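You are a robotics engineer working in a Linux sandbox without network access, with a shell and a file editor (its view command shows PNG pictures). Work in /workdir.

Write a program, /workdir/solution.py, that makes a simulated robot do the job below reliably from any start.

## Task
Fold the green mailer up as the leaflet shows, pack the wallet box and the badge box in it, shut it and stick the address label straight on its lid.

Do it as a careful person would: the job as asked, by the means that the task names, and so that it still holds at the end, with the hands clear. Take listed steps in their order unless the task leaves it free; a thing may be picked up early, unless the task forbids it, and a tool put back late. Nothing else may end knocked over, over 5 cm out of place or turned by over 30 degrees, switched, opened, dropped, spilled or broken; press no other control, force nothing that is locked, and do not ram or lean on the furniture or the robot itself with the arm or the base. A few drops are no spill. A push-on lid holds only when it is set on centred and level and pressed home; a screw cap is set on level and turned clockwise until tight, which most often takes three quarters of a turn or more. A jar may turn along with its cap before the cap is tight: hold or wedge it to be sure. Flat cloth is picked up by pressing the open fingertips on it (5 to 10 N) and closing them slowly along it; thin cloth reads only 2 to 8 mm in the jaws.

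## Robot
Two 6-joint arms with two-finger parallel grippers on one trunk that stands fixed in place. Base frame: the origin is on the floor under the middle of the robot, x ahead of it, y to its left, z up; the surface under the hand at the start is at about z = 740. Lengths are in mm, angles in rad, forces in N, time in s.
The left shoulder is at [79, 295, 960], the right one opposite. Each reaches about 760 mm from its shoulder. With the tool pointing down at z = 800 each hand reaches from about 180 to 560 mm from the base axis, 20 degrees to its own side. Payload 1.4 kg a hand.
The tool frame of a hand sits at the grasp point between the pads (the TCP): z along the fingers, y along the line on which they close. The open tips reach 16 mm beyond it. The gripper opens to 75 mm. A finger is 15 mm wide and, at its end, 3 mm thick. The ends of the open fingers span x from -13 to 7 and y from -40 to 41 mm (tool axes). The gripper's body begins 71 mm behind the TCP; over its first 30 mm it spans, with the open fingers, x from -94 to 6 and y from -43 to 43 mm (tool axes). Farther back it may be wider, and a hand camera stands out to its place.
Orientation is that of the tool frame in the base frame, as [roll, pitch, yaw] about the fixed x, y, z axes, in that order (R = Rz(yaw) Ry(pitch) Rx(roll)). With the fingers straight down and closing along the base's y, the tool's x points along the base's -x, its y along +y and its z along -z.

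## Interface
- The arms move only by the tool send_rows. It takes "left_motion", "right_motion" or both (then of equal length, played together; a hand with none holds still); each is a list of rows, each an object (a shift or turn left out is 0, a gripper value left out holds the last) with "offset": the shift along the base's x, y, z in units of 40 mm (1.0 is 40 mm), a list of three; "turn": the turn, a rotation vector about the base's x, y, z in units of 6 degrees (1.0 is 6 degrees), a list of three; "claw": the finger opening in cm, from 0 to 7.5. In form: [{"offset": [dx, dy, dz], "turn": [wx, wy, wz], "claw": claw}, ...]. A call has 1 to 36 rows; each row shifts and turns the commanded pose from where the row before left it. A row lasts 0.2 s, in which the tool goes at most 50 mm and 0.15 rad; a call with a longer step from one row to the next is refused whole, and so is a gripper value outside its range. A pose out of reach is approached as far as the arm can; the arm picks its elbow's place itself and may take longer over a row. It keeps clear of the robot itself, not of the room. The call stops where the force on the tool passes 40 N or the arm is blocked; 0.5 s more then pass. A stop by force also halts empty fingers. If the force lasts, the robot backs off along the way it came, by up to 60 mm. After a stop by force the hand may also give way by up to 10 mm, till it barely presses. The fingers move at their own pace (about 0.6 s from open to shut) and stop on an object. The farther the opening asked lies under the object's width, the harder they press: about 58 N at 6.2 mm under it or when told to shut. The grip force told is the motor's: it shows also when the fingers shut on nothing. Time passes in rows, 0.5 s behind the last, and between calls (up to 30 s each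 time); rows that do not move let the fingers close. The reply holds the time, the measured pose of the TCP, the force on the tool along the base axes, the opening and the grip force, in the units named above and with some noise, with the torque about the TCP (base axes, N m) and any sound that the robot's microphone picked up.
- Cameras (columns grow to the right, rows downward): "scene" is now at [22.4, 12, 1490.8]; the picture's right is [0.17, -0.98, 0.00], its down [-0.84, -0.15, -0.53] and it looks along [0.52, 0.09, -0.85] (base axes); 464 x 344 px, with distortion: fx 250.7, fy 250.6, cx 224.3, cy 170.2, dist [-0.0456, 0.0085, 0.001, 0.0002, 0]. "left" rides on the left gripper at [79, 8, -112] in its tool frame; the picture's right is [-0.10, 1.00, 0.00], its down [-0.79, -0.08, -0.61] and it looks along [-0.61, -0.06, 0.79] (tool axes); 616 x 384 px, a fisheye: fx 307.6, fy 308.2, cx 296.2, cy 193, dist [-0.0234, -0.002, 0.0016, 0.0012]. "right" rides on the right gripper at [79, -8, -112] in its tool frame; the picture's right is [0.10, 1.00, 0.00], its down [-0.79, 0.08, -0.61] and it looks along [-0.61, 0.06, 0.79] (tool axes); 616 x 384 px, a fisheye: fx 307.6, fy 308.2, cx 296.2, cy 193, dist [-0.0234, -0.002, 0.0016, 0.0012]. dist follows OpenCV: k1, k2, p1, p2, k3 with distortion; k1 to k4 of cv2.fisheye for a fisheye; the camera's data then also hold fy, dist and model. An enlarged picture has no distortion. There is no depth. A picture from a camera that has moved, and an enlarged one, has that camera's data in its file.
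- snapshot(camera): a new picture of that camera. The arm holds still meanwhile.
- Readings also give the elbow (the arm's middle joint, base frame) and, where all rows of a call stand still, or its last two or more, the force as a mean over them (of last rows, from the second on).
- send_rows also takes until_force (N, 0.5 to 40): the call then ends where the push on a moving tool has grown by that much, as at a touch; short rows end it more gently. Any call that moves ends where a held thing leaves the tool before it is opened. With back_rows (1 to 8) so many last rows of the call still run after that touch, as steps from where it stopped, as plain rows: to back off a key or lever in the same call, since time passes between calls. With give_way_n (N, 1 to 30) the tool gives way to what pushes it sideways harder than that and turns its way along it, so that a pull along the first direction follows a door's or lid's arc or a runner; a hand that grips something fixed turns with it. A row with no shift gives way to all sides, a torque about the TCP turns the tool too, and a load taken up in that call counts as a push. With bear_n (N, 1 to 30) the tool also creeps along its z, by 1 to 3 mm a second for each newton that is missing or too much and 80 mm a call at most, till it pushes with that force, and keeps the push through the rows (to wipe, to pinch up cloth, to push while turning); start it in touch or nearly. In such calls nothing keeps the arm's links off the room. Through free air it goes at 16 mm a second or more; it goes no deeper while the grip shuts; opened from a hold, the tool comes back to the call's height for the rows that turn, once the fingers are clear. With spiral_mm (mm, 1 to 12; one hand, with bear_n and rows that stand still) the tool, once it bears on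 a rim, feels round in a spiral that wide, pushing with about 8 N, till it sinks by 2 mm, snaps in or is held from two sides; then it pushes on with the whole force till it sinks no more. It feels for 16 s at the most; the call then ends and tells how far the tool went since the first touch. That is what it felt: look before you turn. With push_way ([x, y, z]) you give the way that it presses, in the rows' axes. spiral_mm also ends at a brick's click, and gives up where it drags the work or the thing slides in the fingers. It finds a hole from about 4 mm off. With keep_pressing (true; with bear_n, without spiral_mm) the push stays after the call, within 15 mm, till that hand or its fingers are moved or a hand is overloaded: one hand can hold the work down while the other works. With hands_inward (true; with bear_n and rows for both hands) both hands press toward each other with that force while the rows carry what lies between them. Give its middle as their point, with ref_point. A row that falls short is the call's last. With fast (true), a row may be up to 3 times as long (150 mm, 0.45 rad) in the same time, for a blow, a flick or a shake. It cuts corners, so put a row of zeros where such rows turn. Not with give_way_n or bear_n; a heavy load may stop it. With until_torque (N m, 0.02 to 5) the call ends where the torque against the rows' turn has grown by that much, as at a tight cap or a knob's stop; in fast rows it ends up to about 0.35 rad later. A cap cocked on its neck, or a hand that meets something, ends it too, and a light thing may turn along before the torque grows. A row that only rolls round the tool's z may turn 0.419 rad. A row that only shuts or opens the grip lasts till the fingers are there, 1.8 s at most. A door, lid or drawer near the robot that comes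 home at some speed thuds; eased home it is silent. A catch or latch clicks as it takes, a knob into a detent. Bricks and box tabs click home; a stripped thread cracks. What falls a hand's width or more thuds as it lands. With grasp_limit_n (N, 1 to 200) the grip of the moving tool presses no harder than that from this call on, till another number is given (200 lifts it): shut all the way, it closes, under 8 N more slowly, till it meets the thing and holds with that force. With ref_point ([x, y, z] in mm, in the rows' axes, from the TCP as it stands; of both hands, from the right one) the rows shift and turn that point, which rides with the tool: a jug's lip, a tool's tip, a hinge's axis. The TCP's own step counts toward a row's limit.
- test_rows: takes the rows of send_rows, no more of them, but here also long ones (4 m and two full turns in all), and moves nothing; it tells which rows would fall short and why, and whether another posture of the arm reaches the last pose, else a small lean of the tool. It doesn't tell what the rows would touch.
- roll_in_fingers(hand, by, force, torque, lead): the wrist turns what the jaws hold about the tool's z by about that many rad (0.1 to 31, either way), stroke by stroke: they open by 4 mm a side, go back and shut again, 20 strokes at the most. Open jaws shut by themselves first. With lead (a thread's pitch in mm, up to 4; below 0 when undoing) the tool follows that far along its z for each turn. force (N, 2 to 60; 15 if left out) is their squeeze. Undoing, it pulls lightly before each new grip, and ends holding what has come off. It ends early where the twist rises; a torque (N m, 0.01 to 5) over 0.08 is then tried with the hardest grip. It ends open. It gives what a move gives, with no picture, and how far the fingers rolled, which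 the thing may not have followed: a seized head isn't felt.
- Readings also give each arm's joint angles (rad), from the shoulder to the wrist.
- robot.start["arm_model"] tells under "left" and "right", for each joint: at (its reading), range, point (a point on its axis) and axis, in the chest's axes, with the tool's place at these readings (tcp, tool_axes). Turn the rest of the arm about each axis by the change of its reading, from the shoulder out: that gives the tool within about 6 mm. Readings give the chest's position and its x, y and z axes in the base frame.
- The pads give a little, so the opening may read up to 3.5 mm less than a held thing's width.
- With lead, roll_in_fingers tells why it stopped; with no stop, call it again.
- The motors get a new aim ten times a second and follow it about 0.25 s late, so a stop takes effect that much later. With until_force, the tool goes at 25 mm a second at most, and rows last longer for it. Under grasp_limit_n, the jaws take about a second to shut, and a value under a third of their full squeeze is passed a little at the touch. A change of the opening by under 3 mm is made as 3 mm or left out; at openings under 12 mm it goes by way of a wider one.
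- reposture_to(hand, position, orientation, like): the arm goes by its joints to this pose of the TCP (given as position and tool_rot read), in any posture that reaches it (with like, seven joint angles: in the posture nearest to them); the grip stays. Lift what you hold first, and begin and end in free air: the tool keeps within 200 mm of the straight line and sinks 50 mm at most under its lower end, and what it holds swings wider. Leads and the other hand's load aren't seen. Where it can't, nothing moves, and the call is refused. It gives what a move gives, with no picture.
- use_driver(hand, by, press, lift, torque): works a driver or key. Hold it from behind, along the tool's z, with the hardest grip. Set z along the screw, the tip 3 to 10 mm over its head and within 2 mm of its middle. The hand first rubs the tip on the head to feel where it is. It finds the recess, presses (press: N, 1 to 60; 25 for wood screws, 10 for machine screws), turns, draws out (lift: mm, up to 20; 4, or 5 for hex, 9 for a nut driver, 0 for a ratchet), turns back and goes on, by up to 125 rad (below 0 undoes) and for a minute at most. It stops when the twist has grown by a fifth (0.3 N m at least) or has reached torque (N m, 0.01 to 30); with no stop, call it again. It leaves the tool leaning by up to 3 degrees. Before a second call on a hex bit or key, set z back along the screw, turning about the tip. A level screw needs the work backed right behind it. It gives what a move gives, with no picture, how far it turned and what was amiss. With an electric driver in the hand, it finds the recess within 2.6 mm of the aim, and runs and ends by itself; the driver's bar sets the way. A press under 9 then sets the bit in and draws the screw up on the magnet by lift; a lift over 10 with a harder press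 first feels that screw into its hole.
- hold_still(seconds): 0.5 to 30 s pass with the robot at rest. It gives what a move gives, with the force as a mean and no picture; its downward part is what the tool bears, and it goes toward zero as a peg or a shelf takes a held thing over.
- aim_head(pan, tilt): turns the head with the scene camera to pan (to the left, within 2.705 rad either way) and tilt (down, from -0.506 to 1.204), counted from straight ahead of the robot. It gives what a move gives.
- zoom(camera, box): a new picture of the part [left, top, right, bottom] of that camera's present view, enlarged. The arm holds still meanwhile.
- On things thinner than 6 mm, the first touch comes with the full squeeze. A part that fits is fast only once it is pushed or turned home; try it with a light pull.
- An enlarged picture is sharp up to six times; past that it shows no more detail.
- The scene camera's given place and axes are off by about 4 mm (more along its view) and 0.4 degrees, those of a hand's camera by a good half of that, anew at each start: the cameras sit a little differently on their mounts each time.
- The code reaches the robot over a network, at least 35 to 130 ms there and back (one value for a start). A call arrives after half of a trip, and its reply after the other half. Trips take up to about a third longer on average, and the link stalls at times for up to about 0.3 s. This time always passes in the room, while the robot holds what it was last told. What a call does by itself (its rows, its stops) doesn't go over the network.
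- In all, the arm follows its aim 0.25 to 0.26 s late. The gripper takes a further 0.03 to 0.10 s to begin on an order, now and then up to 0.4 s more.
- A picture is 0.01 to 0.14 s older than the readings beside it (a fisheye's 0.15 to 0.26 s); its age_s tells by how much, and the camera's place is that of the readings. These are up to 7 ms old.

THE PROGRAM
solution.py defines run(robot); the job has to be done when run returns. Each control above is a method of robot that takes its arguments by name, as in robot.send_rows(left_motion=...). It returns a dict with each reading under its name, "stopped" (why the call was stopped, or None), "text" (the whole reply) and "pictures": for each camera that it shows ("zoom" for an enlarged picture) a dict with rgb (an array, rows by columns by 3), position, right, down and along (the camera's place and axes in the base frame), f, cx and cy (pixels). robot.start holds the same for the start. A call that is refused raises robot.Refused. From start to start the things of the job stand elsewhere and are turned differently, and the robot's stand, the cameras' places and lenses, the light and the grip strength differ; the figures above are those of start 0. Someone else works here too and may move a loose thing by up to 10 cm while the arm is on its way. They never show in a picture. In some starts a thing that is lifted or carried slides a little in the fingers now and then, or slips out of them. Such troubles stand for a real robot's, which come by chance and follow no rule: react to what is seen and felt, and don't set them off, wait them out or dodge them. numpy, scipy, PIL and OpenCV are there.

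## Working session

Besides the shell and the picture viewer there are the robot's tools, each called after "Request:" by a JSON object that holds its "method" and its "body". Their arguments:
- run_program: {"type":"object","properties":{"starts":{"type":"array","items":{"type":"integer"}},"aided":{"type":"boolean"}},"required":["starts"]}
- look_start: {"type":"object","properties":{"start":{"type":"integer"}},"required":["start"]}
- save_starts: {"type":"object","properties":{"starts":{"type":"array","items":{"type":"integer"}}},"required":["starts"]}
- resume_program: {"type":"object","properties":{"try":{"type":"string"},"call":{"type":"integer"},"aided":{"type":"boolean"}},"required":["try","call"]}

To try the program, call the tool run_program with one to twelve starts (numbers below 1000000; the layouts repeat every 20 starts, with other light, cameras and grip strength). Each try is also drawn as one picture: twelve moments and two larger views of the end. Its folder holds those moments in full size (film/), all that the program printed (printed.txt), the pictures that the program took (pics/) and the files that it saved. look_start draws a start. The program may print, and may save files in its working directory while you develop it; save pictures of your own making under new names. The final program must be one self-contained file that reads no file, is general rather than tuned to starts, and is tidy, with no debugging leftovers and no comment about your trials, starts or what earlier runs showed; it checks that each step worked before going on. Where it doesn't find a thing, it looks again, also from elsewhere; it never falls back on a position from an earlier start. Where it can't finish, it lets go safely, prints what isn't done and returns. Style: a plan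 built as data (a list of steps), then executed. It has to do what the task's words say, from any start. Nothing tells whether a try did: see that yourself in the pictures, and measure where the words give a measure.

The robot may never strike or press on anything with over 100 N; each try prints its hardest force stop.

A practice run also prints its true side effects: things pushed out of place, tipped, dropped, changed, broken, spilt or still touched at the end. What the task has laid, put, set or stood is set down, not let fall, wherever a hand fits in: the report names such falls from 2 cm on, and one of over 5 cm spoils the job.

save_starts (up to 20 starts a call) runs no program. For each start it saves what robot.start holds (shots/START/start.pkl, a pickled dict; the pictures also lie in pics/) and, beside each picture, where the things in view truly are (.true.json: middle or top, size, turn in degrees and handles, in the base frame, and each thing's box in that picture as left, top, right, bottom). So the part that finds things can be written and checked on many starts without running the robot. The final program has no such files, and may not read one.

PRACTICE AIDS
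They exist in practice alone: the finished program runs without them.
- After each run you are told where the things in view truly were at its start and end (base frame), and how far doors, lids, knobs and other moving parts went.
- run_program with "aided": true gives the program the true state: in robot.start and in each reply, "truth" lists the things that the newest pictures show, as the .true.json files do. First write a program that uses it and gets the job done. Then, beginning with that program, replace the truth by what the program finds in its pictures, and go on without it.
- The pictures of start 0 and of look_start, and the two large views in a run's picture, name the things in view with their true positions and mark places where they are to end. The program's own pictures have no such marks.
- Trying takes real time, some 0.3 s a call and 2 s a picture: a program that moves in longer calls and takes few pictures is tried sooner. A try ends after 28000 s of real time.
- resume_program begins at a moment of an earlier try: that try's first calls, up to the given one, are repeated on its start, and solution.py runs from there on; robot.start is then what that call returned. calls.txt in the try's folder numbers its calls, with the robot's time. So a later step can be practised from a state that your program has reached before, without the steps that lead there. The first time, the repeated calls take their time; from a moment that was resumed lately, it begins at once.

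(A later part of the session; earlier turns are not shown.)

View /tmp/m.png

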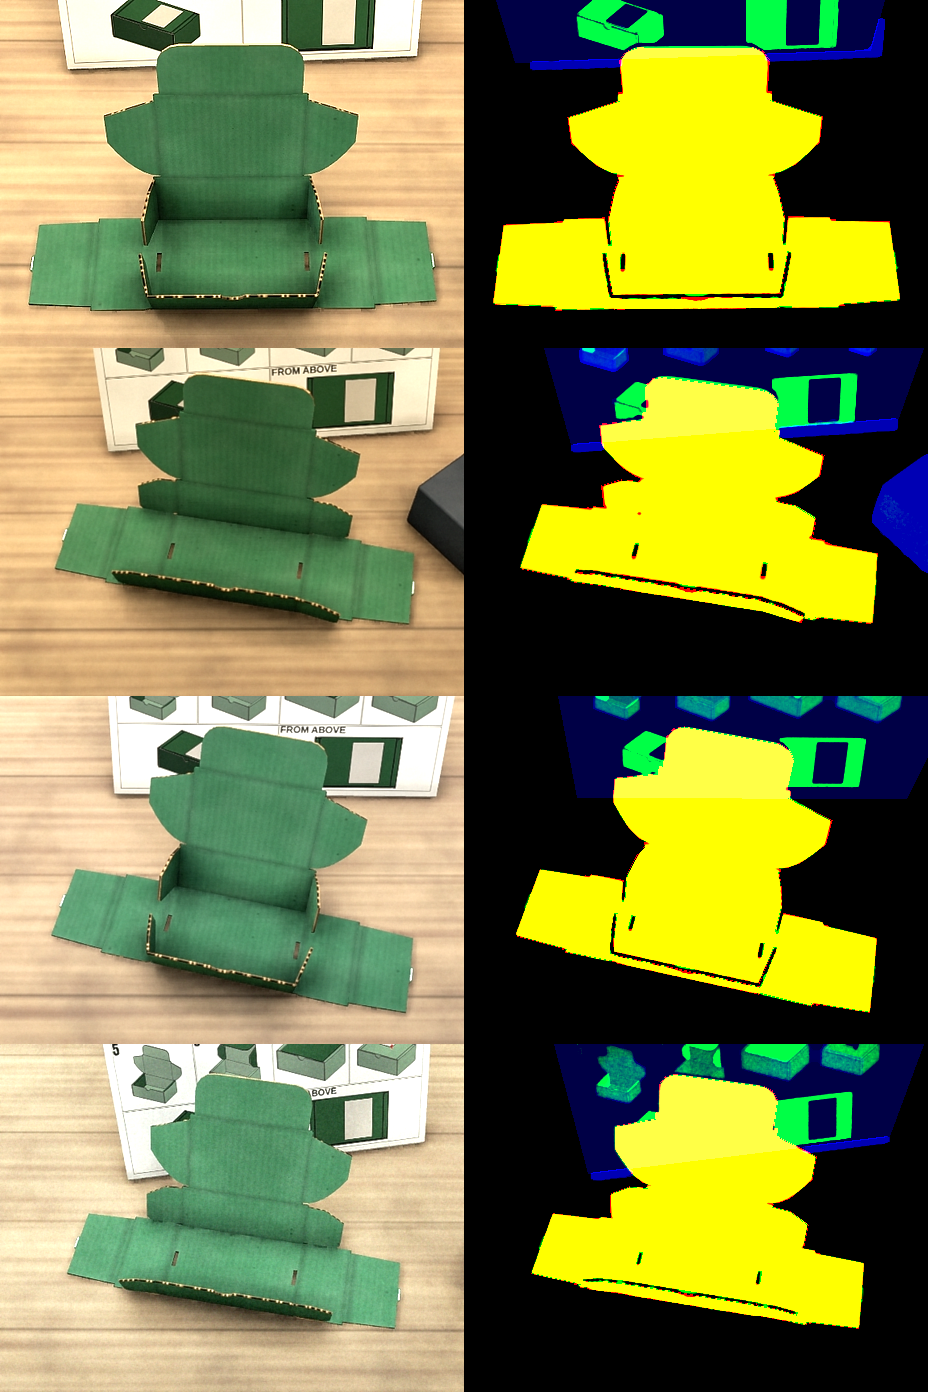

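```bash
cd /workdir; ls; wc -l solution.py dev/*.py
```

```text
__pycache__
dev
dev_bak_ctx13
dev_bak_ctx15
dev_bak_ctx16
pics
runs
shots
solution.py
start0
tools
  2700 solution.py
   498 dev/a_core.py
   378 dev/a_core_v1.py
   155 dev/b_blank.py
   201 dev/c_model.py
   150 dev/c_sight.py
    88 dev/c_things.py
    42 dev/cal_dev.py
   211 dev/d_hands.py
   219 dev/d_look.py
    50 dev/dbg.py
    24 dev/e1.py
    33 dev/e10.py
    37 dev/e11.py
    14 dev/e12.py
    40 dev/e13.py
    29 dev/e14.py
     7 dev/e15.py
     8 dev/e16.py
    25 dev/e17.py
     9 dev/e18.py
    20 dev/e19.py
    34 dev/e2.py
    13 dev/e20.py
    17 dev/e21.py
     8 dev/e22.py
     3 dev/e23.py
    25 dev/e24.py
    12 dev/e25.py
    11 dev/e26.py
    25 dev/e27.py
    19 dev/e28.py
    11 dev/e29.py
    27 dev/e3.py
     5 dev/e30.py
    10 dev/e31.py
     7 dev/e32.py
     5 dev/e33.py
    15 dev/e34.py
    16 dev/e35.py
    19 dev/e36.py
    22 dev/e37.py
    23 dev/e38.py
    51 dev/e4.py
     1 dev/e40.py
    42 dev/e41.py
    51 dev/e42.py
    38 dev/e43.py
    50 dev/e44.py
    30 dev/e5.py
    36 dev/e6.py
    34 dev/e7.py
    25 dev/e8.py
    24 dev/e9.py
   378 dev/e_fold.py
   149 dev/e_move.py
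   228 dev/f_pack.py
   123 dev/g_label.py
   129 dev/h_plan.py
    29 dev/kin0.py
    55 dev/lib0.py
    66 dev/old_bear.py
    13 dev/old_clamp.py
   120 dev/x_dev.py
    27 dev/x_help.py
  6964 total
```

```bash
cd /workdir; cat tools/b.sh tools/s.sh; cat dev/e40.py; cat dev/x_dev.py; nproc; free -g
```

```text
#!/bin/bash
/workdir/tools/build.sh a_core.py b_blank.py c_model.py c_sight.py c_things.py d_hands.py d_look.py e_fold.py e_move.py f_pack.py g_label.py h_plan.py dbg.py x_dev.py "$@"
#!/bin/bash
# summary of runs: tools/s.sh 087 [starts]
r=$1; shift
for d in $( [ $# -gt 0 ] && for s in "$@"; do echo /workdir/runs/${r}_start$s; done || ls -d /workdir/runs/${r}_start* ); do echo "#### $(basename $d)"
grep -E "${G:-^==|^SEEN|^LID|PRINT|DRAG|^AT|  IN|edges|   !}" $d/log.txt | sed -e 's/  */ /g' -e 's/\[ /[/g' -e 's/\.0\b//g' -e 's/\.\([] ]\)/\1/g' -e 's/ the / /g' -e 's/ cpu[0-9]*//' | cut -c1-${W:-150} | tail -${T:-400}; grep -A8 Traceback $d/log.txt >/dev/null && grep -B7 'PRINT CRASH' $d/log.txt | grep -v '[~^][~^]'; done
def run(robot): go(robot)

FINE=[False]
_move=Rig.move
def _logged(rig,paths,step=30.0,slips=0,**o):
    o['slips']=slips
    fr=sys._getframe(1); tag=fr.f_code.co_name
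    n=len(next(iter(paths.values())))
    groups=[{s:p[i:i+1] for s,p in paths.items()} for i in range(n)] if FINE[0] and tag not in('travel','press','let_go') else [paths]
    for g in groups:
        try: _move(rig,g,step,**o)
        finally:
            for s in g:
                if tag not in('travel','let_go','press') or np.linalg.norm(rig.arms[s].miss())>9: brief(rig,s,tag)
Rig.move=_logged
_last=['']
def brief(rig,side,tag):
    a=rig.arms[side]; F=inv(HANDS[0].mailer.place) if HANDS else np.eye(4); R=F[:3,:3]; I=lambda v:','.join(str(int(round(x))) for x in v)
    now=set(re.sub(r'\.\d','',rig.robot.angles()).replace(', ',',').replace('] ',']').split()); d=' '.join(sorted(now-set(_last[0]))); _last[0]=now
    log(rig.robot.calls,tag[:5],side[0],I(carry(F,a.tip())),'m'+I(R@a.miss()),'f'+I(R@a.push()),f'w{a.width:.0f}',d)
import re
HANDS=[]
_need=Hands.need
def need(h,score,what):
    if type(h) is Hands: log('  need',what,round(float(score),2))
    _need(h,score,what)
Hands.need=need
TN={n:n for n in PANELS}|{'flap':'tuck flap','left wing':'left lid wing','right wing':'right lid wing'}
short=lambda n:''.join(w[0] for w in n.split()).upper()
PICS=[]
_best=Fit.best
def best(f,shifts):
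    r=_best(f,shifts); PICS.append((f.view,r[0],r[1])); return r
Fit.best=best
def seen(h,tag,c0,m=None):
    R=h.rig.robot; t=R.truth
    tr={n:t[TN[n]]['now'] for n in PANELS if 'now' in t.get(TN[n],{}) and t[TN[n]]['call']>c0}
    m=t.get('green mailer',{})
    old=getattr(h,'_ang',{}); h._ang=dict(h.mailer.angles)
    log(tag,' '.join(f"{short(n)}={a:.0f}"+(f"({tr[n]:.0f})" if n in tr and abs(tr[n]-a)>3 else '' if n in tr else '?') for n,a in h.mailer.angles.items() if abs(a-old.get(n,0))>3 or abs(tr.get(n,a)-a)>10),h.mailer.place[:2,3].round(),round(yaw_of(h.mailer.place)),m.get('centre'),m.get('yaw'),'fit',','.join(f'{p[1]*1000:.0f}' for p in PICS))
    if PICS:
        v=PICS[-1][0]; v.mailer=(h.mailer.place,h.mailer.angles); keep(v,f'{R.calls:03d}{tag}')
    PICS.clear()
def wrap_look(f,tag):
    def g(h,*a):
        c0=h.rig.robot.calls
        try: f(h,*a)
        finally: seen(h,tag,c0)
    return g
look=wrap_look(look,'SEEN'); look_at_lid=wrap_look(look_at_lid,'LID')
def off(h,name,place,per=180):
    t=h.rig.robot.truth.get(name)
    log('AT',name,place[:2,3].round(),round(yaw_of(place)),t and (place[:2,3]-t['centre'][:2]).round(),t and round(wrap(yaw_of(place)-t['yaw'],per),1),t and t['tilt'])
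_fb=find_box
def find_box(h,n): _fb(h,n); off(h,n,h.things[n].frame)
_fl=find_label
def find_label(h): _fl(h); off(h,'address label',h.label,360)
_co=come_over
def come_over(h,n,tool,claw):
    if type(h) is not Hands: return _co(h,n,tool,claw)
    c=h.rig.robot.calls; _l=h.rig.look
    def lk(cam): v=_l(cam); keep(v,f'{c:03d}over'); return v
    h.rig.look=lk
    try: d=_co(h,n,tool,claw)
    finally: del h.rig.look
    log('  over',gap(h.things[n].frame,d@h.things[n].frame)*[1,1,1,57,57,57]); return d
_drag=drag
def drag(h,goal):
    if type(h) is Hands: log('  DRAG to',goal[:2,3].round(),round(yaw_of(goal)))
    _drag(h,goal)
_attempt=attempt
STOP=[None]; PLAN=[]
def attempt(h,step):
    R=h.rig.robot
    if STOP[0] and STOP[0] in step.what: raise Trouble('STOP')
    if h.mailer is not None: HANDS[:]=[h]; h.left_groups=len(PLAN); save(f'{R.calls:03d}',rig=h.rig,hands=h)
    log('==',R.calls,step.what,f"t{R.last.get('clock',0):.0f} cpu{time.process_time():.0f}")
    ok=_attempt(h,step)
    if step.what.startswith('find'): log('edges',h.near,h.left,'leaflet',h.things['leaflet'].frame[:2,3],round(yaw_of(h.things['leaflet'].frame))); keep(h.rig.scene,'scene')
    if 'pack' in step.what or 'label' in step.what:
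        n='address label' if 'label' in step.what else step.act[1]; t=R.truth.get(n); M=R.truth.get('green mailer')
        if t and M: log('  IN',n,carry(inv(flat(*M['centre'][:2],M['yaw'])),t['centre']),wrap(t['yaw']-M['yaw'],180),t['tilt'],t['foot_top_z'])
    return ok
def print(*a): log('PRINT',*a); sys.stdout.write(' '.join(map(str,a))[:150]+'\n')
def go(robot,path=None,stop=None,fine=False):
    STOP[0]=stop; FINE[0]=fine; PLAN[:]=make_plan()
    h=resume(robot,path) if path else Hands(Rig(Spy(robot)))
    if path: del PLAN[:-h.left_groups]
    try: execute(h,PLAN); print('DONE')
    except (Trouble,robot.Refused) as t: h.clear(); print('STOPPED',t)
    except Exception as e: log(traceback.format_exc()); print('CRASH',repr(e))
    h.left_groups=len(PLAN); save(f'{h.rig.robot.calls:03d}x',rig=h.rig,hands=h)
    if PLAN: away(h)
def store(h,name): save(name,rig=h.rig,hands=h)
def resume(robot,path):
    d=restore(robot,path); rig=d['rig']
    for s,a in rig.arms.items():
        if not hasattr(a,'wanted'):
            j=a.chain(np.zeros(6))[1]; a.shoulder=np.r_[j[0,:2],j[1,2]]; a.wanted=np.zeros(3); a.claw=a.width
    for s,a in rig.arms.items(): a.shunned=getattr(a,'shunned',[]); a.adrift=getattr(a,'adrift',False); a.posture=list(robot.start[s+'_joint angles'])
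    if not hasattr(rig,'head_error'):
        P=inv(rig.scene_error)@rig.scene.pose; rig.scene.told=P; rig.scene.camera='scene'; rig.head_error=inv(P)@rig.scene.pose; rig.pan=0
    h=d.get('hands') or Hands(rig,Mailer(d['blank'])); HANDS[:]=[h]
    h.latched=getattr(h,'latched',set(n for s in SIDES if h.mailer.angles[s+' outer wall']>80 for n in (*closed_side(s),'front wall','back wall'))); h.mailer=h.mailer.folded(dict.fromkeys(h.latched,89)); h.room=AMPLE; h.pinch=getattr(h,'pinch',None); h.floor=getattr(h,'floor',CARD); h.near=getattr(h,'near',290); h.left=getattr(h,'left',594)
    h.things={n:Solid(s.name,s.frame,s.outline,s.low,s.high) for n,s in h.things.items()}; h.mailer=Mailer(h.mailer.place,h.mailer.angles)
    return h
def true_things(h):
    t=h.rig.robot.truth
    for n in ('wallet box','badge box','label feeder'):
        if n in t: x=t[n]; h.things[n]=block(n,flat(*x['centre'][:2],x['yaw']),x['size'])
def shot(h,name,side=None,pts=None):
    m=h.mailer; pts=carry(m.place,[(-110,-70,0),(-110,70,90),(110,70,0),(110,-70,90)] if pts is None else pts)
    keep(h.rig.zoom(h.rig.scene,pts),name+'_s'); log('  shot',name,h.rig.robot.angles())
    if side: keep(h.rig.look(side),name+'_h')
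def variant():
    import fcntl
    with open('/workdir/dev/variant.txt','r+') as f:
        fcntl.flock(f,fcntl.LOCK_EX); w=f.read().split(); f.seek(0); f.truncate(); f.write(' '.join(w[1:] or w))
    log('VARIANT',w[0]); return w[0]
def away(h):
    h.rig.robot.aim_head(pan=2.5,tilt=-0.4)
2
               total        used        free      shared  buff/cache   available
Mem:               3           0           3           0           0           3
Swap:              0           0           0
```

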